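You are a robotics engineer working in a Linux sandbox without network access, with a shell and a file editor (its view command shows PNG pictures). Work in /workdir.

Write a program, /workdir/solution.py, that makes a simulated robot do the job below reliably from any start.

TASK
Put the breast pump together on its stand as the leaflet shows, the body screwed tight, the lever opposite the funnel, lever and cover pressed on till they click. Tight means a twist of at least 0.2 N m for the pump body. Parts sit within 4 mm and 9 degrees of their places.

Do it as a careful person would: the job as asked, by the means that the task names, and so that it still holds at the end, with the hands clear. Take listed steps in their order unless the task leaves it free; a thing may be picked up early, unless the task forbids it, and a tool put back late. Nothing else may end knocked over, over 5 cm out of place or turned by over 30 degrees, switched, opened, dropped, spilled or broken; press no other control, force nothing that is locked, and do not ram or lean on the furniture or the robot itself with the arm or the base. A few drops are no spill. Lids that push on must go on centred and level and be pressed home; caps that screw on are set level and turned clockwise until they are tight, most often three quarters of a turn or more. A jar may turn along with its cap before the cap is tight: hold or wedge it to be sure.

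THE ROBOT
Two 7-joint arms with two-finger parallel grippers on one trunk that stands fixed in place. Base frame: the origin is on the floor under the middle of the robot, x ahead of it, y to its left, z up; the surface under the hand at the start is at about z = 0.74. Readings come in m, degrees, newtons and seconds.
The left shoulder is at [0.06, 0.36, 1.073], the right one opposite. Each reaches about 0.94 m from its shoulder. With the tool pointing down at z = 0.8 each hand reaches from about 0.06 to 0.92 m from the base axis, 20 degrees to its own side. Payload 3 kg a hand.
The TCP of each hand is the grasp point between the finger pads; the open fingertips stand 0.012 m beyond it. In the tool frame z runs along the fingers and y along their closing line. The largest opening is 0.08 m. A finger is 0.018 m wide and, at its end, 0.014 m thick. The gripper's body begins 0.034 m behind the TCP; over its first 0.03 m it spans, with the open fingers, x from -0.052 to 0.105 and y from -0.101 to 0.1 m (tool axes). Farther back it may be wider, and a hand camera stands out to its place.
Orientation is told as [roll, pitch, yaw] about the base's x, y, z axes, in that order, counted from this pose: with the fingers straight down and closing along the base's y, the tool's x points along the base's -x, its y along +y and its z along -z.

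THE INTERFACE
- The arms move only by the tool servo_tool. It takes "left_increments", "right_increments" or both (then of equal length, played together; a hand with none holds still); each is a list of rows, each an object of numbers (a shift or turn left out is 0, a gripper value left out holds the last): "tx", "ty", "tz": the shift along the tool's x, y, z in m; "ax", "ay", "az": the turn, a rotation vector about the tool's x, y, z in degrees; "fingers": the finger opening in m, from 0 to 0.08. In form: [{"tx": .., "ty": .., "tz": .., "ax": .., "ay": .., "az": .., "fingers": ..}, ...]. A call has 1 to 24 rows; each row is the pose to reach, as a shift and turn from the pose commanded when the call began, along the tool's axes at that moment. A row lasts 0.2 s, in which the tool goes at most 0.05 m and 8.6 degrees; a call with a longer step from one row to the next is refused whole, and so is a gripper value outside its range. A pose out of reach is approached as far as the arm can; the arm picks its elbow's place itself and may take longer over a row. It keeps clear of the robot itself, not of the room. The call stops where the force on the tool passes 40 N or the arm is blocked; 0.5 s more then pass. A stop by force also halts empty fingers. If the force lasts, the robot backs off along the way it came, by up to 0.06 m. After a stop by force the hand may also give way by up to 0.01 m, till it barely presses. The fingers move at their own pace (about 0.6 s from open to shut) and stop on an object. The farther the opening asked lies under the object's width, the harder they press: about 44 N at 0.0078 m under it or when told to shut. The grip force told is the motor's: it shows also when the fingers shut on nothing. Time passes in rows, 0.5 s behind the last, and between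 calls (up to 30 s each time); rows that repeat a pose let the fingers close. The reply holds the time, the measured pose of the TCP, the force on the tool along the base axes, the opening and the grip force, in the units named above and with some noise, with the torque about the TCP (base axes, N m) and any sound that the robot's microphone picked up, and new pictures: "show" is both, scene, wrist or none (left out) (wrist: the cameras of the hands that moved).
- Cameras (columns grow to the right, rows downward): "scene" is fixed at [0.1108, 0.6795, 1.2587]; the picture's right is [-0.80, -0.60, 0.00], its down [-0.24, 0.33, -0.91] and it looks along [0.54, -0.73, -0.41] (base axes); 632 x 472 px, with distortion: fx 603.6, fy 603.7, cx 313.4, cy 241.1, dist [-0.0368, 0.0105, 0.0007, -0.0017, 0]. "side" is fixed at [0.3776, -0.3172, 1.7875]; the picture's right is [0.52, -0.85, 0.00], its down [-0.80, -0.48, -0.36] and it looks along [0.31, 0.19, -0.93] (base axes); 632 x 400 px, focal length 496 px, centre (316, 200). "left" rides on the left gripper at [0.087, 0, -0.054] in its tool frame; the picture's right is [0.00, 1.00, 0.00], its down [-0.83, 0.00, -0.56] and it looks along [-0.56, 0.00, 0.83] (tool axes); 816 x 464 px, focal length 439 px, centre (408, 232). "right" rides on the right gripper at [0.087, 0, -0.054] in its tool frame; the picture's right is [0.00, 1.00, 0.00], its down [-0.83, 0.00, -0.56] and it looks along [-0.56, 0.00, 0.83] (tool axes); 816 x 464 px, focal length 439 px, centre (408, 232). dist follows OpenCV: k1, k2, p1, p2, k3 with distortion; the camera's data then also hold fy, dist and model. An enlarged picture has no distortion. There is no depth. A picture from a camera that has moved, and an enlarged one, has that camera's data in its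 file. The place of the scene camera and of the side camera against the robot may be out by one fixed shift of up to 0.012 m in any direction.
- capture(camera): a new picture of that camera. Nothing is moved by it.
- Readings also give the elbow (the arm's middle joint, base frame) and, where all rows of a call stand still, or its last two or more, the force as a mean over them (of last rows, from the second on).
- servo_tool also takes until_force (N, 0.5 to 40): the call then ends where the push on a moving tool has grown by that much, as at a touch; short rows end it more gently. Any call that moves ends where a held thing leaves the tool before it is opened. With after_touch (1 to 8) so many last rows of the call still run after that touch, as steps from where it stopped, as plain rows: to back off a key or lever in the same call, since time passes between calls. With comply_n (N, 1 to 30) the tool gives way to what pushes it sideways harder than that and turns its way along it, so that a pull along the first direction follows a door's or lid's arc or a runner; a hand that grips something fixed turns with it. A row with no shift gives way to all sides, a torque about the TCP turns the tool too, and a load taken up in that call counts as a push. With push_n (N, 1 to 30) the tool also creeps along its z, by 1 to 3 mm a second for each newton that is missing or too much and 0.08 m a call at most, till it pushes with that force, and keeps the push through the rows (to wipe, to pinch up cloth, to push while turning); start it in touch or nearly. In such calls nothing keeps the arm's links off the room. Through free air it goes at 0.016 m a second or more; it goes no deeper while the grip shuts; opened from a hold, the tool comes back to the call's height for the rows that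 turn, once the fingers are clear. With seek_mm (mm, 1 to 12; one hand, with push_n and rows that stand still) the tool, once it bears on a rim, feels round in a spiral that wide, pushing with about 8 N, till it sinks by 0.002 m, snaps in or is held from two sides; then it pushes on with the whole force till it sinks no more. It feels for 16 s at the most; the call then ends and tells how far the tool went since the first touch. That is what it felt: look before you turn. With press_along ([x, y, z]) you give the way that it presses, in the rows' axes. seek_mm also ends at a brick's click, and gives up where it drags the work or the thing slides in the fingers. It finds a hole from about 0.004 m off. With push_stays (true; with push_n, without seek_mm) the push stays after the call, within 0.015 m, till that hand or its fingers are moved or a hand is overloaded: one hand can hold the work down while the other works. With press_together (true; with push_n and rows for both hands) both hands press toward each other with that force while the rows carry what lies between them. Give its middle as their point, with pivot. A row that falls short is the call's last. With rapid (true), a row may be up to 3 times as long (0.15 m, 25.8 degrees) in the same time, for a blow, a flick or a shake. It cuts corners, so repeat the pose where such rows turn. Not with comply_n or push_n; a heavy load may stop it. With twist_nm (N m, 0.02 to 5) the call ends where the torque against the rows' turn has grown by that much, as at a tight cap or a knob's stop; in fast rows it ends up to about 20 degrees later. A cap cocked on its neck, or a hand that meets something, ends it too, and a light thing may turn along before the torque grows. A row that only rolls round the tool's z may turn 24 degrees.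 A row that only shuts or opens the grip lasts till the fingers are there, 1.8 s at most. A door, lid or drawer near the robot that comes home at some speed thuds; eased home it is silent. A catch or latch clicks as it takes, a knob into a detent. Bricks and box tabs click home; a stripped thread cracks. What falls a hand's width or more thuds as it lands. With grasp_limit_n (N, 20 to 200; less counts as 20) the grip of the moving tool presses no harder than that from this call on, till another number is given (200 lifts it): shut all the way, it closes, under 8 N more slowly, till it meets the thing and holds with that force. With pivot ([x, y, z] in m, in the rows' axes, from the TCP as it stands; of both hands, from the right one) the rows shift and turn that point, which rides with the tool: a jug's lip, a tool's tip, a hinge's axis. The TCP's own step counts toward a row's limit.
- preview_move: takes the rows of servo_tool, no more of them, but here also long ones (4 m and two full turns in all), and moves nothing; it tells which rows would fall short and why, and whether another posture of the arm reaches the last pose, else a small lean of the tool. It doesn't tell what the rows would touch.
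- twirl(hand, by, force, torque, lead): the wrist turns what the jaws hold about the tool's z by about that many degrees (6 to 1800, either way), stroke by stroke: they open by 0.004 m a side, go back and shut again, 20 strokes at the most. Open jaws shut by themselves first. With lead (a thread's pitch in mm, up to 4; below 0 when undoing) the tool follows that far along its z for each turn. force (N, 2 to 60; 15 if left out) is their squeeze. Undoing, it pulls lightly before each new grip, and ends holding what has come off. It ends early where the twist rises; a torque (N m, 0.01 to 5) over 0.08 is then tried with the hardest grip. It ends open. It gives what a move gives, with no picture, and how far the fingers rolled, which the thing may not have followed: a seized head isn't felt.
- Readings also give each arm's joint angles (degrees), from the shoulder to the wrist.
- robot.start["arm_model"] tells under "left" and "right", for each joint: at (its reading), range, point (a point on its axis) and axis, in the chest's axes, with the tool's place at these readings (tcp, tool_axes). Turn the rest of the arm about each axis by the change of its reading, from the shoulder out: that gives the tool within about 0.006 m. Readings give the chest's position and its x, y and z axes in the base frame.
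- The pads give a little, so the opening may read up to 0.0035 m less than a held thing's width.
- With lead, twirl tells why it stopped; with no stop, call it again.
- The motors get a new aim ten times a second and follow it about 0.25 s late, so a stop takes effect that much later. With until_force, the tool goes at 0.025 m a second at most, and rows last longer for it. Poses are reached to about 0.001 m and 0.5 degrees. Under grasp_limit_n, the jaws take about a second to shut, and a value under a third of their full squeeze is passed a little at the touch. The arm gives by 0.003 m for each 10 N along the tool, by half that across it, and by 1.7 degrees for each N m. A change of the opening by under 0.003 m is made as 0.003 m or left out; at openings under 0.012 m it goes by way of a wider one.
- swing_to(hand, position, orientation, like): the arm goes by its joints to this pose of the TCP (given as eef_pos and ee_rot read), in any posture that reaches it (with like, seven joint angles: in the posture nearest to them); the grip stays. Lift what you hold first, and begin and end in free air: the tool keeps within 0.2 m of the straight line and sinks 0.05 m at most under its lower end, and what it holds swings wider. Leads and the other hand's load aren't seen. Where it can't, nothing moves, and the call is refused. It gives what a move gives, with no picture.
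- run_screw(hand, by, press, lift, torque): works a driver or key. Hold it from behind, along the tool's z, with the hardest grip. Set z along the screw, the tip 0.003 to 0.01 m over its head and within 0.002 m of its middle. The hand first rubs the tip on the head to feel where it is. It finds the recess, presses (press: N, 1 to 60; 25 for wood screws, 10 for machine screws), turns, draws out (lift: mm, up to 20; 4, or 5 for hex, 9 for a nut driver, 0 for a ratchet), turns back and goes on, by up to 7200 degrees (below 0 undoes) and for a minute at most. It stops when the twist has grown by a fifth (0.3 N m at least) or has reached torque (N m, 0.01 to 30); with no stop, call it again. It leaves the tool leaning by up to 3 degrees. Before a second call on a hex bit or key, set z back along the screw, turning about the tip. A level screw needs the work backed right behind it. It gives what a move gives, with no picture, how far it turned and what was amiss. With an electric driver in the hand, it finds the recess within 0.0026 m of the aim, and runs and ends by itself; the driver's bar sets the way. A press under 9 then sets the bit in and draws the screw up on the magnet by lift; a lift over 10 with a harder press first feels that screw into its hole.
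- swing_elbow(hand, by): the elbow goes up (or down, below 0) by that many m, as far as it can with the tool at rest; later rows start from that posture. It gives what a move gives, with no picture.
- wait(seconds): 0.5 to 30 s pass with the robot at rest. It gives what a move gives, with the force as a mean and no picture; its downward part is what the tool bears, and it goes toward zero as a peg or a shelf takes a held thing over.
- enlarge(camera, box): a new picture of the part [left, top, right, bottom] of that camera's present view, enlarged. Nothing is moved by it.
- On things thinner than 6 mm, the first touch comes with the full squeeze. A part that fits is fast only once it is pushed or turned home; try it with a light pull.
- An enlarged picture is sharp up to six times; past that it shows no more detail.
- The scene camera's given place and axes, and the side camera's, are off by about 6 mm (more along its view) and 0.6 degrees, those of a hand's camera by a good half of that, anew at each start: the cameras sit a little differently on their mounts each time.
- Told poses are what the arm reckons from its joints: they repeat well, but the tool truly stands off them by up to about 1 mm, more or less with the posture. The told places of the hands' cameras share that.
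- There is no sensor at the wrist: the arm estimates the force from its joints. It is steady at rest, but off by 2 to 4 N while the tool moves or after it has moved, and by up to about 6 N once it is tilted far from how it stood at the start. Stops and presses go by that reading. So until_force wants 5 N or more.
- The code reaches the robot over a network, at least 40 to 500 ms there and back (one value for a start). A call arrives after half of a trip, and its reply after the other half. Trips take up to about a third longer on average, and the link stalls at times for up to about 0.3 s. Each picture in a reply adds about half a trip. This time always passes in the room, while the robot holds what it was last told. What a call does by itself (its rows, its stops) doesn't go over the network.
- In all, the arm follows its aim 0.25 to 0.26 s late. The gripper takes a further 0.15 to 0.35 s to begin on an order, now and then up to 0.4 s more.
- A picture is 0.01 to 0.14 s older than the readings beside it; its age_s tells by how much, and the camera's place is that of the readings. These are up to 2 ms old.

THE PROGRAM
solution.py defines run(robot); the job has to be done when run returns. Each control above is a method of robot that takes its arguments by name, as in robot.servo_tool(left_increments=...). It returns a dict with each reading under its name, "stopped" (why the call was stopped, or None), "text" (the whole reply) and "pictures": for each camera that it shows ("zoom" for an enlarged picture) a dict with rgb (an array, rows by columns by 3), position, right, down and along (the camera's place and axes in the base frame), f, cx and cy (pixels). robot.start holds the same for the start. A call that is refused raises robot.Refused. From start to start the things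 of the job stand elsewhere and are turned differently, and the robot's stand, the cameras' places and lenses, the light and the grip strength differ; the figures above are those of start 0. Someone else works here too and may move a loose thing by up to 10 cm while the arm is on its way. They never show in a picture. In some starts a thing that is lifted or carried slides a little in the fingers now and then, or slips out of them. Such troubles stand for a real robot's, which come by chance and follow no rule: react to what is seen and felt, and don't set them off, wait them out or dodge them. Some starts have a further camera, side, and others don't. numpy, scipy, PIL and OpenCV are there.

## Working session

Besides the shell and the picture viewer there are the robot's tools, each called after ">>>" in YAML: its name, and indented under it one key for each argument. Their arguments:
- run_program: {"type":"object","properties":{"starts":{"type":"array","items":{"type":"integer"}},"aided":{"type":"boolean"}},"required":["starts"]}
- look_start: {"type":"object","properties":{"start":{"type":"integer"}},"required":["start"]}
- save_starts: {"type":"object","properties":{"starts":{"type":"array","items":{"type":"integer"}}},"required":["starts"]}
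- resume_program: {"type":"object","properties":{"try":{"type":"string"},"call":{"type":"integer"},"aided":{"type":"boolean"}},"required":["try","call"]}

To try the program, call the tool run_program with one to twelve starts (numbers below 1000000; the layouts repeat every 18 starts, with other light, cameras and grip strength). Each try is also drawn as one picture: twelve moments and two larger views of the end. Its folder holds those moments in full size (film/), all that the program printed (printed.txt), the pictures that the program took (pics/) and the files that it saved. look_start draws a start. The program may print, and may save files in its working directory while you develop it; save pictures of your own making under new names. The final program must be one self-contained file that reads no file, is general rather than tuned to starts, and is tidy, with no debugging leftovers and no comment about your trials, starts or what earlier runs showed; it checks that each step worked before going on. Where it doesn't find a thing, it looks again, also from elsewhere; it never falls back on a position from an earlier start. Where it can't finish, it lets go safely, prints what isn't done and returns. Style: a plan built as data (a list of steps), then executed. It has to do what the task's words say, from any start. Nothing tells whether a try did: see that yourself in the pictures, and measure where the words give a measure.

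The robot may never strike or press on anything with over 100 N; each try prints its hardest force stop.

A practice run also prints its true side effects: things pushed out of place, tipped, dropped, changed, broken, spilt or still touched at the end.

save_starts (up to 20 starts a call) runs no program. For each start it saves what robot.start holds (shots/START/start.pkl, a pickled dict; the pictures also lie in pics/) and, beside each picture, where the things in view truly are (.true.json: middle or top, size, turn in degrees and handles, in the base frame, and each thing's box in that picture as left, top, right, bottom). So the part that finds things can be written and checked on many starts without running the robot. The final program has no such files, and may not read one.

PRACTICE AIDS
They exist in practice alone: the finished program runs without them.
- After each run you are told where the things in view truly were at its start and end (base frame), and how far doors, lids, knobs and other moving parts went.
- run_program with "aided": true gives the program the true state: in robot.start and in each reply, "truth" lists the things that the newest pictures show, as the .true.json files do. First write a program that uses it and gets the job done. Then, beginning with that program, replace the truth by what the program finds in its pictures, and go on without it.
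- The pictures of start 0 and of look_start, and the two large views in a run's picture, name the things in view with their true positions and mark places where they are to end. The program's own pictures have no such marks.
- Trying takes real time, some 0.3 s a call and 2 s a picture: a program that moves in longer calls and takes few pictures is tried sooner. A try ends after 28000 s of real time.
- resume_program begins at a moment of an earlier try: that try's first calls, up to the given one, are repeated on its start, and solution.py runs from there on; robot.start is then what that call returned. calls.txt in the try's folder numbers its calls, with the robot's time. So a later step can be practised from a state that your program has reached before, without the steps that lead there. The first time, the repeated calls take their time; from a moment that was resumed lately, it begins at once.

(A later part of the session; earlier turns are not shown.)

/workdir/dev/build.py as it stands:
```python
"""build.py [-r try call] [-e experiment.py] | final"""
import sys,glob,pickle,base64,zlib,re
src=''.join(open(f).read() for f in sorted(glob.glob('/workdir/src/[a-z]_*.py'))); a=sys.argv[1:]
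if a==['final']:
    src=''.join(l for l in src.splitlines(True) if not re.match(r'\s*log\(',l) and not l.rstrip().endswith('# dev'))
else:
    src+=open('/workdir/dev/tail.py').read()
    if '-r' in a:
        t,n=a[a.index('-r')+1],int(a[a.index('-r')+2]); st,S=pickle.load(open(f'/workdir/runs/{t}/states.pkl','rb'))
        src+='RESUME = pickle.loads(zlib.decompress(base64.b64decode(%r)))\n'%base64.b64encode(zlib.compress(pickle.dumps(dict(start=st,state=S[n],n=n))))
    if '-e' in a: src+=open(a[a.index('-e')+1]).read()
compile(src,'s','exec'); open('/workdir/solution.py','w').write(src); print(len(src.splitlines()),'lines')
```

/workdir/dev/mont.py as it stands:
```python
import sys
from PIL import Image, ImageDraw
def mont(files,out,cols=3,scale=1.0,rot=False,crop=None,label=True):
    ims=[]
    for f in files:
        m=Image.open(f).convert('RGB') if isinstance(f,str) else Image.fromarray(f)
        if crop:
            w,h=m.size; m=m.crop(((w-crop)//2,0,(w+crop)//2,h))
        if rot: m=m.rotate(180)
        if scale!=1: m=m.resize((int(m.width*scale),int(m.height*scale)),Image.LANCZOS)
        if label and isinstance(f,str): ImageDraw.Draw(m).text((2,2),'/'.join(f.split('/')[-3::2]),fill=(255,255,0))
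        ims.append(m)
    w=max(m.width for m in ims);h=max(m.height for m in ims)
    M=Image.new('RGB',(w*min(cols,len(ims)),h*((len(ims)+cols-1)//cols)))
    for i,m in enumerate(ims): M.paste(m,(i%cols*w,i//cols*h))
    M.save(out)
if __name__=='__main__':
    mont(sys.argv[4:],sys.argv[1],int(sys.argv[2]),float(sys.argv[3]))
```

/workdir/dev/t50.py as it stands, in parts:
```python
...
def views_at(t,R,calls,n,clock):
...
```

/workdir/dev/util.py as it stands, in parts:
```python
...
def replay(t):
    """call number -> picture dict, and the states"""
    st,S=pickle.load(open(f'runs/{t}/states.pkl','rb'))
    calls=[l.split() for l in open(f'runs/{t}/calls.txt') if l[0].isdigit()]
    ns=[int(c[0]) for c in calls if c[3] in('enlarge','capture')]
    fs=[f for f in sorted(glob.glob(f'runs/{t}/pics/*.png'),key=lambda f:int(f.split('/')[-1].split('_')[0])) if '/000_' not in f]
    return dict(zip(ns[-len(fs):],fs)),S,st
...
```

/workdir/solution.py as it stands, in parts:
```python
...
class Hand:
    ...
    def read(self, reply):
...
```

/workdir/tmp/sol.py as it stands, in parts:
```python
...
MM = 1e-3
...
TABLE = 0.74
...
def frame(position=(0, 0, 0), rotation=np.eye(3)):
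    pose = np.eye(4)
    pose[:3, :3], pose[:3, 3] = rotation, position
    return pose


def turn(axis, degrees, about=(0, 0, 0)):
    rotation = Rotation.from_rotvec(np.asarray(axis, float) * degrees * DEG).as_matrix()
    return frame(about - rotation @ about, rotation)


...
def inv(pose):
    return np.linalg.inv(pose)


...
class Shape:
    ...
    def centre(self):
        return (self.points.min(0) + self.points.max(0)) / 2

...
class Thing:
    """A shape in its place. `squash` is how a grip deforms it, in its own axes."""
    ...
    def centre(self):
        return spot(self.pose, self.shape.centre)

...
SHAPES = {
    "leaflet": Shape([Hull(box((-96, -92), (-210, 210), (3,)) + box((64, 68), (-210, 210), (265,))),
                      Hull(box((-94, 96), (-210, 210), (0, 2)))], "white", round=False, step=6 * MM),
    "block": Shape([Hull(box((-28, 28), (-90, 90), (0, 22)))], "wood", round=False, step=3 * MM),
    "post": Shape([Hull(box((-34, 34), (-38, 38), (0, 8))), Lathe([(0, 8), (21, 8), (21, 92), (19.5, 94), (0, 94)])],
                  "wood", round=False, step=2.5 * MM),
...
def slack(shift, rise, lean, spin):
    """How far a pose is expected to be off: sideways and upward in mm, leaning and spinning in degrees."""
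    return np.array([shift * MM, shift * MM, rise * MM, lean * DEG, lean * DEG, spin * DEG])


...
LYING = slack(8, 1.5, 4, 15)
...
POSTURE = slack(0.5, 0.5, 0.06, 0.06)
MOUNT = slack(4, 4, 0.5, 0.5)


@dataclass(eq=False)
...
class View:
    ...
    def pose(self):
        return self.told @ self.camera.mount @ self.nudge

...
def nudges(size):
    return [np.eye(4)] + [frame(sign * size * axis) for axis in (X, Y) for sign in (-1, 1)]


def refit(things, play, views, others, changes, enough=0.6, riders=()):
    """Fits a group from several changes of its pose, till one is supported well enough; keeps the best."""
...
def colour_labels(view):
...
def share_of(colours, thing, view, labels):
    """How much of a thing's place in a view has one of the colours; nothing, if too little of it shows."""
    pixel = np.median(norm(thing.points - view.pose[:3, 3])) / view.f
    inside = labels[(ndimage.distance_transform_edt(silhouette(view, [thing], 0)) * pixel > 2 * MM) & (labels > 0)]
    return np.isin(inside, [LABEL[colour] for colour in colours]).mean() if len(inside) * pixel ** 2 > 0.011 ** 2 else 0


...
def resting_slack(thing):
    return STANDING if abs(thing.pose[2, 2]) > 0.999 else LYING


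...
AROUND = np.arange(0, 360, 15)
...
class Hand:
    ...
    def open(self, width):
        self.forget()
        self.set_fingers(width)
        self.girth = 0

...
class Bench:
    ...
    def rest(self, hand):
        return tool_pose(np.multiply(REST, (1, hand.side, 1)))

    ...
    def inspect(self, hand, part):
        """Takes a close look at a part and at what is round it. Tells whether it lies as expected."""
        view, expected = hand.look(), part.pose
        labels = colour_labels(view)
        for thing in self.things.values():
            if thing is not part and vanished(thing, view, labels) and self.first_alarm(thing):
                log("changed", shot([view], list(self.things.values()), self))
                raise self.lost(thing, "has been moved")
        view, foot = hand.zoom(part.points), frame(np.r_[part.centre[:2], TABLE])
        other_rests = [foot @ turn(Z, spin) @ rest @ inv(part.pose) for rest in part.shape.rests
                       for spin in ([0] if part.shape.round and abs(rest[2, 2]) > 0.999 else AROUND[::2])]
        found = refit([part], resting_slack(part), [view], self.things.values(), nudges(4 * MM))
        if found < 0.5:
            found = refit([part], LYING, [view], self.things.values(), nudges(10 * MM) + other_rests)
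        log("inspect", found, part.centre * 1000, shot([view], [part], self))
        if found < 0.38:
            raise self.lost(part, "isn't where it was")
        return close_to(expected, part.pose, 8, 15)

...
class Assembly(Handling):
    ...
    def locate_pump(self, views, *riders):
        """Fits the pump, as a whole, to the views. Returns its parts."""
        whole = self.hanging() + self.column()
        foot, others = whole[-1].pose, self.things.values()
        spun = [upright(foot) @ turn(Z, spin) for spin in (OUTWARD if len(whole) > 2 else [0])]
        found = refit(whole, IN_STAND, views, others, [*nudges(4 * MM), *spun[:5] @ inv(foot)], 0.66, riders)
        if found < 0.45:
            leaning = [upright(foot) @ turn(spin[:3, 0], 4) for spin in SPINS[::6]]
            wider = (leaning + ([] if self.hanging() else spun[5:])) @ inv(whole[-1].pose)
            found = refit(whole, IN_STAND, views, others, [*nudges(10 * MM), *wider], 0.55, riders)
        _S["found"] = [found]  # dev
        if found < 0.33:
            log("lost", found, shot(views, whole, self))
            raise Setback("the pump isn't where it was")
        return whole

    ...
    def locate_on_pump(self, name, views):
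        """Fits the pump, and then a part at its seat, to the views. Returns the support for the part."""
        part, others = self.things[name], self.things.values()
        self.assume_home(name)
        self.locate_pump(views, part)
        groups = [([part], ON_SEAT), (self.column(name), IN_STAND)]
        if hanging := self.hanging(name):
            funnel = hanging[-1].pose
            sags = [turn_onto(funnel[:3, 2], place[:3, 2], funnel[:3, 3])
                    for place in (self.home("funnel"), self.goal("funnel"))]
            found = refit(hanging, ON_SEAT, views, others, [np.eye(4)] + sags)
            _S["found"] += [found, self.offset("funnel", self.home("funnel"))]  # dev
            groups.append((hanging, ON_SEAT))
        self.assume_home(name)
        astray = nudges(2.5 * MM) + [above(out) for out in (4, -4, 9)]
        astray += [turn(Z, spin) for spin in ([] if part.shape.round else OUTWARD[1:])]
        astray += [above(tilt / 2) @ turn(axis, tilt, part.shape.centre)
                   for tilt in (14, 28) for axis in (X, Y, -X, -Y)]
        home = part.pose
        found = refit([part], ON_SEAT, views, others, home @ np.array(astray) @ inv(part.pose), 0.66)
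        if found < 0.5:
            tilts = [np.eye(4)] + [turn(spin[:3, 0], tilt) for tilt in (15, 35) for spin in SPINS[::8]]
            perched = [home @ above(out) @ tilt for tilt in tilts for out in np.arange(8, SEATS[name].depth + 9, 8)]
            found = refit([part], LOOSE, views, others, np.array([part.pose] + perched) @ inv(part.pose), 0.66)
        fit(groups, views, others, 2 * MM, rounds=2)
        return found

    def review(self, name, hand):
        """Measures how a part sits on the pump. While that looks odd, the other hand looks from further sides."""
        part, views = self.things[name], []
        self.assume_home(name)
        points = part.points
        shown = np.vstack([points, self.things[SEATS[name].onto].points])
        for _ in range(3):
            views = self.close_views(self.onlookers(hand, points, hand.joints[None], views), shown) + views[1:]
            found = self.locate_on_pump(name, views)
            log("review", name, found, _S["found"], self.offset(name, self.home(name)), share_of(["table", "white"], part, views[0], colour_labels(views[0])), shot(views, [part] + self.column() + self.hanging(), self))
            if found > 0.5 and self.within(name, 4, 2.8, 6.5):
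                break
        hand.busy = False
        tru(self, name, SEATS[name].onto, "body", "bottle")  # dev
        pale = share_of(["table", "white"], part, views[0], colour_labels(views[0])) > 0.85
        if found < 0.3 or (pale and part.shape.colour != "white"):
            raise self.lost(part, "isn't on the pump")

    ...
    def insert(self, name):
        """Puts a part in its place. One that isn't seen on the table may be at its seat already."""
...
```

```bash
cd /workdir && cat src/h_fetch.py && cat dev/t50.py | head -60 && cat dev/util.py | head -80 && ls runs | tail -20
```

```text
# ------------------------------------------------------------------ getting a part into the right hand

ROUNDABOUT = 12


def runs(costs):
    """For each grasp, the least cost among those that differ from it only by the turn round the band."""
    return np.repeat(costs.reshape(-1, len(SPINS)).min(1), len(SPINS))


def cheapest(choices):
    return min(choices, key=lambda choice: choice[0], default=[np.inf])


class Handling(Bench):
    def holder(self):
        return next((hand for hand in self.hands if hand.load), None)

    def taking(self, hand, name, wanted=0, pose=None):
        """What it costs, for each grasp with a finite cost in `wanted`, to take a part from its own pose or another."""
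        part, grasps = self.things[name], grasps_of(name)
        tools = (part.pose if pose is None else pose) @ grasps.poses
        slant, roll = angle(tools[:, :3, 2], -Z), np.abs(90 - angle(tools[:, :3, 1], Z))
        costs = np.where((slant < 62) & (roll < 40), (slant / 35) ** 2 + (roll / 20) ** 2, np.inf)
        costs += grasps.costs + 6 * hand.unseen(part.shape, grasps.poses) ** 2
        costs += np.where(np.isfinite(wanted), 0, np.inf)
        return self.appraise(hand, tools, opened(grasps.widths), costs, self.cloud(part))

    def setting(self, hand, name, goals):
        """What it costs, for each grasp, to set a part in its place. Several goals differ only by their spin."""
        grasps, cloud = grasps_of(name), self.cloud(self.things[name])
        costs = self.appraise(hand, goals[0] @ grasps.poses, eased(grasps.widths), grasps.seating, cloud, 0)[1]
        return (runs(costs) if len(goals) > 1 else costs) + grasps.costs

    def unhandiness(self, name, setting, pose):
        """What it costs to take a part from a pose straight to its place, up to the cost of a roundabout way."""
        direct = [(self.taking(hand, name, costs, pose)[1] + costs).min() for hand, costs in setting.items()]
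        return min(ROUNDABOUT, *direct)

    def bringing(self, hand, goals, costs=0):
        """The least cost of putting the load at one of the goals, the tool's pose there and the posture before it."""
        tools = goals @ inv(hand.hold)
        joints, costs = self.appraise(hand, tools, eased(hand.girth), costs, self.cloud(), -3 * MM)
        return cheapest(zip(costs + np.abs(joints - hand.joints).max(1) / 300, tools, joints))

    def fetch(self, name, goals, hands):
        """Gets a part into a hand that can then set it at a goal. Returns that hand, its pose and posture."""
        grasps = grasps_of(name)
        for _ in range(8):
            setting = {hand: self.setting(hand, name, goals) if hand in hands else grasps.costs + np.inf
                       for hand in self.hands}
            if not np.isfinite(list(setting.values())).any():
                raise Setback(f"the {name}'s place can't be reached")
            hand = self.holder() or self.pick(name, setting)
            if hand:
                held = hand.hold @ grasps.poses[np.isfinite(setting[hand])]
                cost, tool, joints = self.bringing(hand, goals)
                if np.isfinite(cost) and ((norm(held[:, :3, 3]) < 0.015) & (angle(held[:, :3, 2], Z) < 25)).any():
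                    return hand, tool, joints
                if not self.hand_over(hand, name, setting[hand.other]):
                    self.put_aside(hand, partial(self.unhandiness, name, setting))
        raise Setback(f"no good hold on the {name} was found")

    def pick(self, name, setting):
        """Picks a part up: to set it in its place, else to pass it on, else to lay it somewhere handier."""
        part, grasps, choices = self.things[name], grasps_of(name), []
        for hand in self.hands:
            joints, costs = self.taking(hand, name, setting[hand])
            k = np.argmin(costs + setting[hand])
            choices.append((costs[k] + setting[hand][k], hand, k, joints[k]))
        for hand in self.hands if cheapest(choices)[0] > ROUNDABOUT else ():
            joints, costs = self.taking(hand, name)
            order = np.argsort(costs)[:np.isfinite(costs).sum()]
            choices += [(20 + costs[k], hand, k, joints[k]) for k in order[:1]]
            for k in order[grasps.poses[order, 2, 2] > -0.6][:120]:
                taken = self.alongside(name, grasps.poses[k], grasps.widths[k], setting[hand.other]).min()
                choices.append((4 + costs[k] + taken, hand, k, joints[k]))
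        cost, hand, k, joints = cheapest(choices)
        log("fetch", name, hand.name, cost, grasps.widths[k], grasps.poses[k][:3, 3] * 1000, grasps.poses[k][:3, 2], [s.min() for s in setting.values()])
        if not np.isfinite(cost):
            raise Unreachable(f"the {name} can't be reached")
        self.travel(hand, backed(part.pose @ grasps.poses[k], HOVER), joints, opened(grasps.widths[k]))
        if not self.inspect(hand, part):
            return None
        self.close_on(hand, part.pose @ grasps.poses[k], grasps.widths[k], part.shape)
        hand.take_on(part)
        up = Z if part.points[:, 2].min() < TABLE + 0.08 else part.pose[:3, 2]
        hand.move(frame(0.012 * up) @ hand.aim, 6 * MM)
        hand.move(hand.arm.toward(hand.aim, hand.joints, 0.05 * up)[0], 0.02)
        self.check_load(hand, self.close_views([hand], part.points))
        return hand

    def close_on(self, hand, tool, width, shape):
        hand.mishaps.append(tool)
        hand.move(backed(tool, 0.04), opening=opened(width))
        stopped = hand.slide(tool, 5 * MM, until_force=14)
        if stopped and not close_to(hand.tool, tool, 3, 3):
            raise Setback(f"the {hand.name} hand met something on its way to a part")
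        hand.grip(width, shape)
        log("grip", hand.width * 1000, width * 1000, difference(tool, hand.tool)[0] * 1000, hand.squeeze)
        if not (0.3 if shape.soft else 0.6) * width - 2 * MM < hand.width < width + 9 * MM:
            hand.open(opened(width))
            raise Setback(f"the {hand.name} hand didn't get hold of a part")
        hand.mishaps.pop()

    def check_load(self, hand, views):
        """Measures how the load sits in the fingers."""
        part, tool = hand.load, hand.tool
        slips = [np.eye(4)] + [turn(tool[:3, 1], tilt, tool[:3, 3]) for tilt in (-12, 12, -25, 25, -45, 45)]
        slips += [frame(sign * 6 * MM * tool[:3, k]) for k in (0, 2) for sign in (-1, 1)]
        slips += [turn(tool[:3, k], tilt, tool[:3, 3]) for k in (0, 2) for tilt in (-15, 15)]
        found = refit([part], LOOSE, views, self.things.values(), slips)
        log("in hand", found, difference(hand.hold, inv(hand.tool) @ part.pose)[0] * 1000, difference(hand.hold, inv(hand.tool) @ part.pose)[1], shot(views, [part], self))
        if found < 0.33:
            raise Setback("the part in the hand can't be made out")
        hand.take_on(part)

    def alongside(self, name, held, width, costs):
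        """Adds to the grasps' costs how near they bring the gripper to one that holds the part already."""
        grasps, costs = grasps_of(name), np.where(costs < costs.min() + 3, costs, np.inf)
        holder = thinned(np.vstack([thing.points for thing in gripper(held, width)]), 7 * MM)
        for back in (0, 0.03):
            live = np.isfinite(costs)
            room = finger_room(backed(grasps.poses[live], back), opened(grasps.widths[live]), holder).min(0)
            costs[live] += np.where(room > 6 * MM, 6 * np.exp(-np.abs(room) / 0.008), np.inf)
        return costs

    def meeting(self, giver, grasp):
        """Where the giver holds its load out so that the other hand can take it by the grasp."""
        taker, held = giver.other, inv(giver.hold)
        across = unit(held[:3, 2] - grasp[:3, 2])
        shared = unit(np.cross(across, np.cross(held[:3, 2] + grasp[:3, 2] + 0.01 * held[:3, 0], across)))
        local = inv(frame(giver.load.shape.centre, np.c_[np.cross(across, shared), across, shared]))
        level = frame(rotation=np.c_[giver.side * X, -giver.side * Y, -Z])
        turns = np.array([turn(Z, yaw) @ turn(X, roll) @ turn(Y, pitch) @ level @ local
                          for yaw, roll, pitch in box((-30, 0, 30), (-25, 0, 25), (-50, -25, 0, 20))])
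        obstacles = cKDTree(self.cloud())
        places = [place for place in box((0.44, 0.53, 0.62), (-0.18, -0.09, 0, 0.09, 0.18), (0.9, 0.97, 1.08))
                  if obstacles.query(place)[0] > 0.11]
        poses = np.concatenate([frame(place) @ turns for place in places])
        tools = poses @ held, poses @ grasp
        (giving, one), (taking, two) = giver.arm.solve(tools[0]), taker.arm.solve(tools[1])
        costs = one + two + taker.arm.solve(backed(tools[1], HOVER), taking)[1] / 4 + 8 * poses[:, 2, 3]
        for room, k in itertools.product((0.059, 0.045), np.argsort(costs)[:min(600, np.isfinite(costs).sum())]):
            if (giver.arm.gaps(giving[[k]], taker.cloud(taking[k])) > 0.04
                    and self.clearances(giver, giving[[k]], obstacles) > room
                    and self.clearances(taker, taking[[k]], obstacles) > room):
                log("meeting", costs[k], poses[k][:3, 3], giving[k], taking[k])
                return tools[0][k], giving[k], taking[k]
        return None

    def hand_over(self, giver, name, setting):
        """Passes the load to the other hand, if that can then set it in its place. Tells whether it did."""
        taker, part, grasps = giver.other, giver.load, grasps_of(name)
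        costs = self.alongside(name, inv(giver.hold), giver.girth, setting)
        cost, grasp, width = cheapest(zip(costs, grasps.poses, grasps.widths))
        log("hand over", cost, grasp[:3, 0])
        meeting = np.isfinite(cost) and self.meeting(giver, grasp)
        if not meeting:
            return False
        tool, giving, taking = meeting
        self.travel(giver, tool, giving)
        giver.busy = True
        self.travel(taker, backed(part.pose @ grasp, HOVER), taking, opened(width))
        self.check_load(giver, self.close_views([giver, taker], part.points))
        self.close_on(taker, part.pose @ grasp, width, part.shape)
        giver.open(opened(giver.girth))
        taker.take_on(part)
        giver.draw_back(HOVER)
        self.check_load(taker, self.close_views([taker, giver], part.points))
        return True

    def free_spot(self, part):
        """A place on the table that both arms reach well, with room round it."""
        spots = np.vstack([part.centre[:2], np.mgrid[0.38:0.76:0.01, -0.26:0.27:0.01].reshape(2, -1).T])
        free, inland = cKDTree(self.cloud(part)[:, :2]).query(spots)[0], self.inland(spots)
        reach = np.max([norm(spots - hand.arm.points[0, :2]) for hand in self.hands], axis=0)
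        merit = (np.minimum(free, 0.15) + 0.3 * np.minimum(inland, 0.15) - 1.5 * norm(spots - (0.55, 0)) ** 2
                 - 3 * np.maximum(reach - 0.73, 0) - (np.minimum(free, inland) < part.shape.radius + 0.015))
        merit[0] += 0.025
        return frame(np.r_[spots[np.argmax(merit)], TABLE])

    def lay_down(self, hand, tool, joints):
        """Lowers the load till the table bears it, and lets go."""
        part = hand.load
        self.travel(hand, frame(0.07 * Z) @ tool, joints)
        unloaded = hand.force
        hand.move(frame(0.025 * Z) @ tool, 0.015)
        hand.slide(tool, 4 * MM, until_force=14)
        self.push(hand, -Z, 5, unloaded, hand.tool[2, 3] - tool[2, 3] + 3 * MM)
        hand.let_go()
        part.pose = frame((TABLE - part.points[:, 2].min()) * Z) @ part.pose

    def put_aside(self, hand, unhandiness=lambda pose: 0):
        """Lays the load on a free spot: upright if it can, else in another rest, else as it hangs."""
        shape, place, goals, costs = hand.load.shape, self.free_spot(hand.load), [], []
        hanging = frame(rotation=FINGERS_DOWN) @ hand.hold
        hanging = frame(-np.r_[spot(hanging, shape.centre)[:2], carry(hanging, shape.points)[:, 2].min()]) @ hanging
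        for rest, spin in itertools.product(shape.rests + [hanging], SPINS[::4]):
            rolls = SPINS if shape.round and rest is not hanging and abs(rest[2, 2]) < 0.999 else SPINS[:1]
            cost = 12 + ROUNDABOUT if rest is hanging else 3 * (rest[2, 2] < 0.999) + unhandiness(place @ spin @ rest)
            goals, costs = goals + list(place @ spin @ rest @ rolls), costs + [cost] * len(rolls)
        slant = angle((goals @ inv(hand.hold))[:, :3, 2], -Z)
        costs = costs + np.where(slant < 65, (slant / 35) ** 2, np.inf)
        cost, tool, joints = self.bringing(hand, goals, costs)
        log("aside", cost, place[:3, 3])
        if not np.isfinite(cost):
            raise Setback("there is no room to put a part down")
        self.lay_down(hand, tool, joints)

    def push(self, hand, direction, force, unloaded, farthest):
        """Leans along a direction till the arm bears that force or something clicks."""
        start, clicks = hand.tool[:3, 3], self.clicks
        for _ in range(25):
            missing, gone = force - (unloaded - hand.force) @ direction, (hand.tool[:3, 3] - start) @ direction
            log("push", force - missing, gone * 1000, "give", (hand.aim - hand.tool)[:3, 3] @ direction * 1000, hand.force - unloaded, hand.width * 1000)
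            if missing < 2 or gone > farthest or self.clicks > clicks:
                break
            goal = frame(min(0.33 * missing, 3) * MM * direction) @ hand.aim
            if hand.servo(straight(hand.aim, goal, MM) + [goal] * 2):
                break


from util import *
import re
from multiprocessing import Pool
NEXT=dict(zip(list(SEATS),list(SEATS)[1:]))
def views_at(t,R,calls,n,clock):
    P,S,st=R; s=S[n]
    ns=[int(c[0]) for c in calls if c[3]=='enlarge' and n-8<=int(c[0])<=n and clock-0.6<float(c[1])<clock+25][:2]
    views=[]
    for q in ns:
        d=json.load(open(P[q][:-3]+'json'))
        dist=[norm(spot(h['tool'],np.array([.087,0,-.054]))-d['position']) for h in s['hands']]
        k=int(np.argmin(dist))
        if dist[k]>0.012 or (views and views[0][0]==k): continue
        d['rgb']=cv2.imread(P[q])[...,::-1].copy(); h,o=s['hands'][k],s['hands'][1-k]
        views.append((k,View(d,Camera(h['mount']),fingers(h['tool'],h['width'])+gripper(o['tool'],o['width']),FIXED if not views else POSTURE)))
    return [v for _,v in views]
def one(t):
    R=replay(t); P,S,st=R; rows=[]
    calls=[l.split() for l in open(f'runs/{t}/calls.txt') if l[0].isdigit()]
    for l in open(f'runs/{t}/log.txt'):
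        m=re.match(r'#(\d+) (\d+)s review (\w+)',l)
        if not m or m[3] not in NEXT: continue
        n,clock=int(m[1]),int(m[2]); s=S[n]; new=NEXT[m[3]]
        th={k:Thing(SHAPES[k],p) for k,p in s['things'].items()}
        views=views_at(t,R,calls,n,clock)
        if not views or m[3] not in s['pump']: continue
        th[new]=Thing(SHAPES[new],th[SEATS[new].onto].pose@SEATS[new].place)
        whole=[th[new]]+[th[k] for k in s['pump'][:0:-1]]
        traces=fit([(whole,IN_STAND)],views,th.values(),2.5*MM)
        rows.append((t,n,[],new,support(traces,[th[new]]),sum(len(tr.local) for tr in traces if tr.thing is th[new]),support(traces,whole),[float(share_of([SHAPES[new].colour],tr.thing,tr.view,colour_labels(tr.view))) for tr in traces if tr.thing is th[new] and len(tr.local)>25]))
    return rows
if __name__=='__main__':
    rows=pickle.load(open('tmp/tops.pkl','rb'))
    for top in ('valve','cushion'):
        r=sorted([r for r in rows if r[3]==top and r[5]>0],key=lambda r:r[4])
        print(top,len(r),[(float(round(x[4],2)),x[5]) for x in r[:14]], np.percentile([x[5] for x in r],[5,25,50,75]))
    ts=[d.split('/')[-1] for d in sorted(glob.glob('runs/05[34]_start*'))]
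    rows=sum(Pool(2).map(one,ts),[])
    for top in SEATS:
        r=[r[4] for r in rows if r[3]==top]
        if r: print('fake',top,len(r),np.percentile(r,[0,25,50,75,100]))

    for top in ['stand']+list(SEATS):
        r=[max(r[7]) for r in rows if r[3]==top and r[7]]
        if r: print('hue',top,len(r),np.percentile(r,[0,2,25,50,75,98,100]).round(3).tolist())
import sys,glob,pickle,types,json,time
sys.path.insert(0,'/workdir/dev')
from mont import mont
import rect
def source(pat='[a-y]_*.py'): return ''.join(open(f).read() for f in sorted(glob.glob('/workdir/src/'+pat)))
open('/workdir/tmp/sol.py','w').write(source()+'\nLOG=[]\ndef log(*a): LOG.append(a)\n'); sys.path.insert(0,'/workdir/tmp')
import sol
from sol import *
np.set_printoptions(precision=2,suppress=True,linewidth=200)
HANDS=('left','right')
def short(n): return n.split()[-1]
def truth(s): return {short(k):v for k,v in rect.truth(s%18).items()}
def draw(view,things,others=(),up=1,crop=None):
    im=cv2.resize(np.ascontiguousarray(view.picture['rgb']),None,fx=up,fy=up,interpolation=cv2.INTER_CUBIC)
    P=[]
    for t in things:
        tr=Trace(t,view,list(things)+list(others),2*MM)
        if not len(tr.local): continue
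        for p,s in zip(tr.pixels,tr.support()):
            q=((p+.5)*up-.5).round().astype(int); im[q[1]:q[1]+2,q[0]:q[0]+2]=(0,255,0) if s>.4 else (255,0,0);P.append(q)
    if crop and P:
        c=(np.min(P,0)+np.max(P,0))/2; h=max(np.ptp(P,axis=0).max()*1.15,40)
        im=cv2.resize(cv2.getRectSubPix(im,(int(h),int(h)),tuple(map(float,c))),(crop,crop),interpolation=cv2.INTER_AREA if h>crop else cv2.INTER_CUBIC)
    return im
def true_poses(n,t):
    sh=SHAPES[n]; c=np.array(t['centre'])
    if t['tilt']<3:
        yaw=t['yaw']+(180 if n=='body' else 90)
        T=turn(Z,yaw); p=c-spot(T,sh.centre); p[2]=t['foot_top_z'][0]; return [frame(p)@T]
    out=[]
    for r in sh.rests:
        if abs(angle(r[:3,2],Z)-t['tilt'])<8:
            for flip in ((180,) if n=='body' else (0,180)):
                T=turn(Z,t['yaw']+flip-bearing(r[:3,0]))@r; out.append(frame([c[0],c[1],TABLE])@T)
    return out
def tool_of(r,h): return frame(r[h+'_eef_pos'],Rotation.from_euler('xyz',r[h+'_ee_rot'],degrees=True).as_matrix()@np.diag([-1.,1,-1]))
def load9(s):
    out=pickle.load(open(f'runs/009_start{s}/survey.pkl','rb'));Zs,F=pickle.load(open(f'runs/009_start{s}/zooms.pkl','rb'))
    for z in Zs+F: z[-1]['rgb']=cv2.imdecode(z[-1]['rgb'],1)
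    return out,Zs,F
def loadb(s):
    P,M,N=pickle.load(open('tmp/bundle.pkl','rb'))[s]
    out,Zs,F=load9(s); cams={h:Camera(M[h]) for h in HANDS}
    th={n:Thing(SHAPES[n],p) for n,p in P.items()}
    zv=[(short(n),View(p,cams[h],fingers(tool_of(out[k],h),.08))) for k,h,n,p in Zs]
    for (n,v),g in zip(zv,N): v.nudge=g
    wide=[View(out[k]['pictures'][h],cams[h],fingers(tool_of(out[k],h),.08)) for k in range(1,5) for h in HANDS]
    return th,zv,wide,cams,out,F
def world(s):
    T=truth(s); W={n:Thing(SHAPES[n],true_poses(n,t)[0]) for n,t in T.items()}
    if 'leaflet' not in W: W['leaflet']=Thing(SHAPES['leaflet'],frame((.97,.1,TABLE)))
    return W
def replay(t):
    """call number -> picture dict, and the states"""
    st,S=pickle.load(open(f'runs/{t}/states.pkl','rb'))
    calls=[l.split() for l in open(f'runs/{t}/calls.txt') if l[0].isdigit()]
    ns=[int(c[0]) for c in calls if c[3] in('enlarge','capture')]
    fs=[f for f in sorted(glob.glob(f'runs/{t}/pics/*.png'),key=lambda f:int(f.split('/')[-1].split('_')[0])) if '/000_' not in f]
    return dict(zip(ns[-len(fs):],fs)),S,st
def view_at(R,n,play=FIXED):
    P,S,st=R; d=json.load(open(P[n][:-3]+'json')); d['rgb']=cv2.imread(P[n])[...,::-1].copy(); s=S[n-1]
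    k=int(np.argmin([norm(spot(h['aim'],np.array([.087,0,-.054]))-d['position']) for h in s['hands']]))
    h,o=s['hands'][k],s['hands'][1-k]
    return View(d,Camera(h['mount']),fingers(h.get('tool',h['aim']),h.get('width',.035))+gripper(o.get('tool',o['aim']),o.get('width',.035)),play)
def things_at(R,n): return {k:Thing(SHAPES[k],p) for k,p in R[1][n]['things'].items()}
def bench_at(t,n):
    st,S=pickle.load(open(f'runs/{t}/states.pkl','rb')); s=S[n]
    for h in HANDS: st['pictures'][h]['rgb']=np.zeros((464,816,3),np.uint8)
    j=Assembly(types.SimpleNamespace(start=st,Refused=KeyError))
    j.things={k:Thing(SHAPES[k],p) for k,p in s['things'].items()}; j.pump=s['pump']
    j.fitter=j.hands[s['extra']['fitter']=='right']
    top=np.zeros(CELLS[::-1]); top[50:520,50:300]=1; j.table_top=ndimage.distance_transform_edt(top)*CELL
    for h,d in zip(j.hands,s['hands']):
        h.aim,h.camera.mount,h.hold,h.busy,h.tool,h.width,h.joints=(d[k] for k in('aim','mount','hold','busy','tool','width','joints'))
        h.girth=d.get('girth',0); h.load=j.things[d['load'][0]] if d['load'] else None
    return j
066_start195
066_start196
066_start197
066_start198
066_start199
066_start200
066_start201
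067_start202
067_start203
067_start204
067_start205
067_start206
067_start207
067_start208
067_start209
067_start210
067_start211
067_start212
067_start213
068_start213
```

```bash
cd /workdir && cat > dev/p200.py <<'EOF'
import sys
sys.path.insert(0,'dev'); from ed import ed
ed('c', '''MOUNT = slack(4, 4, 0.5, 0.5)
''', '''MOUNT = slack(4, 4, 0.5, 0.5)
SURE = 0.66  # with this share of an outline on edges, no other pose needs trying
''')
ed('g', '''        found = refit([part], resting_slack(part), [view], self.things.values(), nudges(4 * MM))
        if found < 0.5:
            found = refit([part], LYING, [view], self.things.values(), nudges(10 * MM) + other_rests)
''', '''        found = refit([part], resting_slack(part), [view], self.things.values(), nudges(4 * MM), SURE)
        if found < SURE:
            found = refit([part], LYING, [view], self.things.values(), nudges(10 * MM) + other_rests, SURE)
''')
ed('i', '''        pale = share_of(["table", "white"], part, views[0], colour_labels(views[0])) > 0.85
        if found < 0.3 or (pale and part.shape.colour != "white"):
''', '''        if found < 0.3 or all(share_of([part.shape.colour], part, view, colour_labels(view)) < 0.25 for view in views):
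''', '''*spun[:5] @ inv(foot)], 0.66, riders)''', '''*spun[:5] @ inv(foot)], SURE, riders)''',
'''home @ np.array(astray) @ inv(part.pose), 0.66)''','''home @ np.array(astray) @ inv(part.pose), SURE)''',
'''np.array([part.pose] + perched) @ inv(part.pose), 0.66)''','''np.array([part.pose] + perched) @ inv(part.pose), SURE)''')
EOF
python3 dev/p200.py; grep -n "0\.66\|SURE" src/*.py; ls dev | tr '\n' ' '; ls -t dev/*.py | head -8; grep -n "inspect\|review\|SETBACK\|STEP" runs/068_start213/log.txt | cut -c1-200 | head -40
```

```text
src/c_fit.py:16:SURE = 0.66  # with this share of an outline on edges, no other pose needs trying
src/g_scene.py:237:        found = refit([part], resting_slack(part), [view], self.things.values(), nudges(4 * MM), SURE)
src/g_scene.py:238:        if found < SURE:
src/g_scene.py:239:            found = refit([part], LYING, [view], self.things.values(), nudges(10 * MM) + other_rests, SURE)
src/i_job.py:112:        found = refit(whole, IN_STAND, views, others, [*nudges(4 * MM), *spun[:5] @ inv(foot)], SURE, riders)
src/i_job.py:176:        found = refit([part], ON_SEAT, views, others, home @ np.array(astray) @ inv(part.pose), SURE)
src/i_job.py:180:            found = refit([part], LOOSE, views, others, np.array([part.pose] + perched) @ inv(part.pose), SURE)
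base0.py build.py collect.py drop.py dry.py e1.py e2.py e_.py ed.py lg.sh mont.py p200.py rect.py rg.sh see.py st.py sum.sh t1.py t10.py t11.py t12.py t13.py t14.py t15.py t16.py t17.py t18.py t19.py t2.py t20.py t21.py t22.py t23.py t24.py t25.py t26.py t27.py t28.py t29.py t3.py t30.py t31.py t32.py t33.py t34.py t35.py t36.py t37.py t38.py t39.py t4.py t40.py t41.py t42.py t43.py t44.py t45.py t46.py t47.py t48.py t49.py t5.py t50.py t51.py t52.py t53.py t54.py t55.py t56.py t57.py t58.py t6.py t7.py t8.py t9.py tail.py util.py v1.py v2.py v3.py v4.py x1.py x10.py x2.py x3.py x4.py x5.py x6.py x7.py x8.py x9.py dev/p200.py
dev/t58.py
dev/t57.py
dev/x10.py
dev/t56.py
dev/t55.py
dev/x9.py
dev/t54.py
7:#40 41s STEP set_out stand 0
10:#44 75s inspect 0.698 [687 -53.8 764.4] v044.jpg
14:#60 91s inspect 0.694 [650.1 -39.8 764.1] v060.jpg
15:#60 91s STEP insert bottle 0
17:#66 103s inspect 0.781 [502 -260 787.3] v066.jpg
38:#97 138s review bottle 0.69 (0.726) [-1.45 1.17 0.08] 0.862 v097.jpg
40:#98 138s STEP insert valve 0
42:#103 146s inspect 0.507 [508.3 -80.5 752.8] v103.jpg
44:#107 153s SETBACK the left hand didn't get hold of a part
51:#149 202s STEP insert valve 1
53:#153 237s inspect 0.528 [507.5 -79.9 752.6] v153.jpg
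55:#157 244s SETBACK the left hand didn't get hold of a part
62:#199 294s STEP insert valve 2
64:#203 328s inspect 0.844 [510.5 -82.8 752.1] v203.jpg
84:#232 356s review valve 0.778 (0.712) [-0.16 0.38 0.47] 0 v232.jpg
```

```bash
cd /workdir && cat dev/t58.py dev/t57.py; cat src/b_shapes.py | head -60
```

```text
from util import *
from t50 import views_at
import re,collections
from multiprocessing import Pool
def one(t):
    R=replay(t); P,S,st=R; rows=[]
    calls=[l.split() for l in open(f'runs/{t}/calls.txt') if l[0].isdigit()]
    for l in open(f'runs/{t}/log.txt'):
        w=l.split()
        if w[2:3]==['fetch']: name=w[3]
        if w[2:3]!=['inspect'] or float(w[3])<0.4: continue
        n,clock=int(w[0][1:]),int(w[1][:-1]); s=S[n]
        th={k:Thing(SHAPES[k],p) for k,p in s['things'].items()}
        views=views_at(t,R,calls,n,clock)[-1:]
        if not views or name not in th: continue
        part=th[name]; true=part.pose; foot=frame(np.r_[part.centre[:2],TABLE]); best=(0,0)
        for rest in part.shape.rests:
            for spin in ([0] if part.shape.round and abs(rest[2,2])>0.999 else AROUND[::2]):
                part.pose=foot@turn(Z,spin)@rest
                f=support(fit([([part],LYING)],views,th.values(),6*MM),[part])
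                a=angle(part.pose[:3,2],true[:3,2])
                if a>25 and f>best[0]: best=(round(float(f),2),int(a))
        rows.append((name,best,float(w[3]),t,n))
    return rows
if __name__=='__main__':
    ts=[d[5:] for d in sorted(glob.glob('runs/06[16]_start*'))]
    rows=sum(Pool(2).map(one,ts),[])
    for name in ['stand']+list(SEATS):
        r=sorted([x for x in rows if x[0]==name],key=lambda x:-x[1][0])
        print(name,len(r),[(x[1],x[2]) for x in r[:5]],'least margin',min(x[2]-x[1][0] for x in r))
from util import *
from t50 import views_at
import re,collections
from multiprocessing import Pool
def one(t):
    R=replay(t); P,S,st=R; rows=[]
    calls=[l.split() for l in open(f'runs/{t}/calls.txt') if l[0].isdigit()]
    for l in open(f'runs/{t}/log.txt'):
        m=re.match(r'#(\d+) (\d+)s review (\w+)',l)
        if not m: continue
        n,clock=int(m[1]),int(m[2]); s=S[n]
        if m[3] not in s['things']: continue
        part=Thing(SHAPES[m[3]],s['things'][m[3]]); views=views_at(t,R,calls,n,clock)
        if views: rows.append((m[3],t,n,[float(round(share_of([part.shape.colour],part,v,colour_labels(v)),2)) for v in views]))
    return rows
if __name__=='__main__':
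    ts=[d[5:] for d in sorted(glob.glob('runs/06[16]_start*')+glob.glob('runs/05[1-4]_start*'))]
    rows=sum(Pool(2).map(one,ts),[])
    for name in SEATS:
        r=[x for x in rows if x[0]==name]
        print(name,len(r),'first',sorted(x[3][0] for x in r)[:6],'max',sorted(max(x[3]) for x in r)[:6],np.median([x[3][0] for x in r]))
    D=collections.defaultdict(list)
    for t in ts:
        for l in open(f'runs/{t}/log.txt'):
            w=l.split()
            if w[2:3]==['fetch']: name=w[3]
            if w[2:3]==['inspect']: D[name].append(float(w[3]))
    for k,v in D.items(): print(k,len(v),[x for x in sorted(v) if x>.3][:8],np.percentile(v,[25,50,75]))
# ------------------------------------------------------------------ the parts

PORT = frame(np.array([52, 0, 69.2]) * MM) @ turn(Y, 45)
HANDLE = [(-23.2, 15.9), (-37, 15.1), (-48.8, 7), (-57, -9.6), (-61, -33.6), (-60.5, -55), (-63.7, -72)]

SHAPES = {
    "leaflet": Shape([Hull(box((-96, -92), (-210, 210), (3,)) + box((64, 68), (-210, 210), (265,))),
                      Hull(box((-94, 96), (-210, 210), (0, 2)))], "white", round=False, step=6 * MM),
    "block": Shape([Hull(box((-28, 28), (-90, 90), (0, 22)))], "wood", round=False, step=3 * MM),
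    "post": Shape([Hull(box((-34, 34), (-38, 38), (0, 8))), Lathe([(0, 8), (21, 8), (21, 92), (19.5, 94), (0, 94)])],
                  "wood", round=False, step=2.5 * MM),
    "stand": Shape([Lathe([(0, 0), (57.8, 0), (57.9, 6.5), (32, 10), (32, 44.6), (30.8, 46), (29.5, 46), (27.1, 42.5),
                           (27.1, 12), (0, 12)])], "purple", step=3 * MM),
    "bottle": Shape([Lathe([(0, 0), (23.5, 0), (26.5, 3.3), (26.5, 68.5), (25.2, 71.5), (18.5, 80), (18.5, 94),
                            (16, 94), (16, 80), (0, 80)])], "white", soft=True),
    "valve": Shape([Lathe([(0, 0), (13.7, 0), (15.2, 2), (15.2, 12), (18, 12), (18, 14), (8, 14), (8, 23.5), (5.9, 24),
                           (5.9, 3), (0, 3)])], "yellow", step=1.5 * MM),
    "body": Shape([Lathe([(20, 0), (23.4, 0), (23.4, 16.7), (22, 18), (13, 18), (13, 58), (25, 58), (25, 70), (22, 70),
                          (22, 80), (18.9, 80), (18.9, 62), (9, 62), (9, 16), (20, 16)]),
                   Lathe([(0, -56.5), (12.5, -56.5), (12.5, -20), (13.4, -20), (13.4, 0), (11.7, 0), (10.1, -2.5),
                          (10.1, -20), (0, -20)], PORT)], "white", round=False),
    "diaphragm": Shape([Lathe([(0, 0), (16.3, 0), (18.2, 2.5), (18.2, 16), (21.5, 16), (21.5, 23), (20.5, 24),
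                               (16.4, 24), (14, 19.7), (14, 4.3), (0, 4.3)])], "green", soft=True),
    "stem": Shape([Lathe([(0, 0), (13.3, 0), (13.3, 3), (6, 3), (6, 41.2), (3.7, 45.7), (0, 45.7)])],
                  "yellow", step=1.5 * MM),
    "lever": Shape([Lathe([(23.4, 0), (25.5, 0), (25.5, 21.3), (24, 22.8), (6.8, 22.8), (6.8, 19), (22.3, 19),
                           (22.3, 2)])] + rod(HANDLE, 8.2, 16), "purple", round=False),
    "funnel": Shape([Lathe([(7.4, 0), (8.5, 0), (9.8, 2), (9.8, 18), (12.5, 18), (12.5, 30.5), (27.9, 51), (29.9, 51),
                            (29.9, 53), (27.9, 53), (27.9, 59), (26, 59), (26, 53), (7.4, 29)])], "white"),
    "cushion": Shape([Lathe([(4.5, 0), (5.9, 0), (6.8, 1.6), (6.8, 14), (24.4, 37.4), (24.4, 44), (22, 44), (22, 40),
                             (4.5, 17)])], "pink", soft=True),
    "cover": Shape([Lathe([(28.5, 0), (31, 0), (31, 9), (30, 10), (9, 10), (9, 22), (7.5, 24), (0, 24), (0, 7),
                           (28.5, 7)])], "white"),
}
FIXTURES = ("leaflet", "block", "post")
PERCHES = {"lever": [frame((21 * MM, 0, 75 * MM))]}

# The gripper in the tool's axes. A finger is drawn with its pad at y = 0.
PAD = Shape([Hull(box((-8.4, 8.4), (0, 9.5), (-5.2, 9.7)) + box((-6.1, 6.1), (0, 9.5), (12,)))], step=0.7 * MM)
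FINGER = Shape([Hull(box((-9, 9), (0, 14.5), (-5.5, 10)) + box((-7, 7), (0, 14.5), (12,))),
                Hull(box((-9, 9), (8.5, 16), (-5.5,)) + box((-10.5, 10.5), (12, 26), (-21, -36)))])
PALM = Shape([Hull(box((-18, 18), (-101, 101), (-34,)) + box((-27, 27), (-104, 104), (-80, -102))),
              Hull(box((-53, -27), (-22, 22), (-84, -44))),
              Hull(box((72,), (-14, 14), (-62,)) + box((94,), (-14, 14), (-46,)) + box((108,), (-14, 14), (-67,))
                   + box((87,), (-14, 14), (-83,))),
              Hull(box((82,), (-7, 7), (-76, -64)) + box((25,), (-7, 7), (-102, -90))),
              Lathe([(0, -150), (46, -150), (46, -100), (33, -92), (0, -92)]),
              Hull(box((-25, 25), (-90, 90), (-135, -102)))], step=4 * MM)


def fingers(tool, width, shape=FINGER):
    return [Thing(shape, tool @ turn(Z, side) @ frame(Y * width / 2)) for side in (0, 180)]


def gripper(tool, width):
    return fingers(tool, width) + [Thing(PALM, tool)]
```

```bash
cd /workdir && cat > dev/p201.py <<'EOF'
import sys
sys.path.insert(0,'dev'); from ed import ed
ed('i', '''        if found < 0.3 or all(share_of([part.shape.colour], part, view, colour_labels(view)) < 0.25 for view in views):
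''', '''        coloured = max(share_of([part.shape.colour], part, view, colour_labels(view)) for view in views)
        if found < 0.3 or (coloured < 0.25 and part.shape.colour != "white"):
''')
EOF
python3 dev/p201.py
cat > dev/t59.py <<'EOF'
from util import *
from t50 import views_at
t='068_start213'
R=replay(t); P,S,st=R
calls=[l.split() for l in open(f'runs/{t}/calls.txt') if l[0].isdigit()]
for n,clock in ((103,146),(153,237),(203,328)):
    th={k:Thing(SHAPES[k],p) for k,p in S[n-2]['things'].items()}
    view=views_at(t,R,calls,n,clock)[-1]
    part=th['valve']; print('before',part.centre*1000,part.pose[:3,2])
    foot=frame(np.r_[part.centre[:2], TABLE])
    other_rests = [foot @ turn(Z, spin) @ rest @ inv(part.pose) for rest in part.shape.rests
                       for spin in ([0] if part.shape.round and abs(rest[2, 2]) > 0.999 else AROUND[::2])]
    found = refit([part], resting_slack(part), [view], th.values(), nudges(4 * MM), SURE)
    print(found)
    if found<SURE: found = refit([part], LYING, [view], th.values(), nudges(10 * MM) + other_rests, SURE)
    print('after',found,part.centre*1000,part.pose[:3,2])
EOF
python3 dev/t59.py
```

```text
before [507.03 -79.36 752.52] [ 0.  0. -1.]
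0.5067144533764092
after 0.8342976312349021 [507.72 -79.89 752.84] [-0. -0.  1.]
before [507.96 -79.35 752.25] [ 0.  0. -1.]
0.5278379936407939
after 0.8359205495344033 [508.   -79.39 752.42] [-0.  0.  1.]
before [511.39 -82.76 752.  ] [-0. -0.  1.]
0.843628615357094
after 0.843628615357094 [510.51 -82.81 752.09] [-0. -0.  1.]
```

```bash
cd /workdir && python3 dev/build.py final && wc -l solution.py && awk 'length>120' solution.py | head; grep -n "_S\b\|_S\[\|tru(\|shot(\|log(\"" solution.py | head; python3 -c "import ast;ast.parse(open('solution.py').read())"; python3 -m pyflakes solution.py 2>&1 | head; cp solution.py tmp/final_069.py; rm -rf tmp/src_069; cp -r src tmp/src_069; sed -n 1,40p solution.py
```

```text
2211 lines
2211 solution.py
python3.13: No module named pyflakes
"""Puts the breast pump together on its stand.

The parts are known by their shapes. Both hand cameras survey the table, and the outlines of the
shapes are fitted to the pictures. Grasps, hand-overs and arm postures are chosen by testing
candidates for reach and clearance. PLAN, at the end of the file, lists the leaflet's steps.
Lengths are in metres, except in the tables of shapes, where they are in millimetres.
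"""
import itertools
from contextlib import suppress
from dataclasses import dataclass, field
from functools import cache, cached_property, partial

import cv2
import numpy as np
from scipy import ndimage
from scipy.sparse.csgraph import dijkstra
from scipy.spatial import ConvexHull, cKDTree
from scipy.spatial.transform import Rotation

MM = 1e-3
DEG = np.pi / 180
TABLE = 0.74
X, Y, Z = np.eye(3)


# ------------------------------------------------------------------ frames

def norm(v):
    return np.linalg.norm(v, axis=-1)


def unit(v):
    return v / np.maximum(norm(v), 1e-12)[..., None]


def frame(position=(0, 0, 0), rotation=np.eye(3)):
    pose = np.eye(4)
    pose[:3, :3], pose[:3, 3] = rotation, position
    return pose
```

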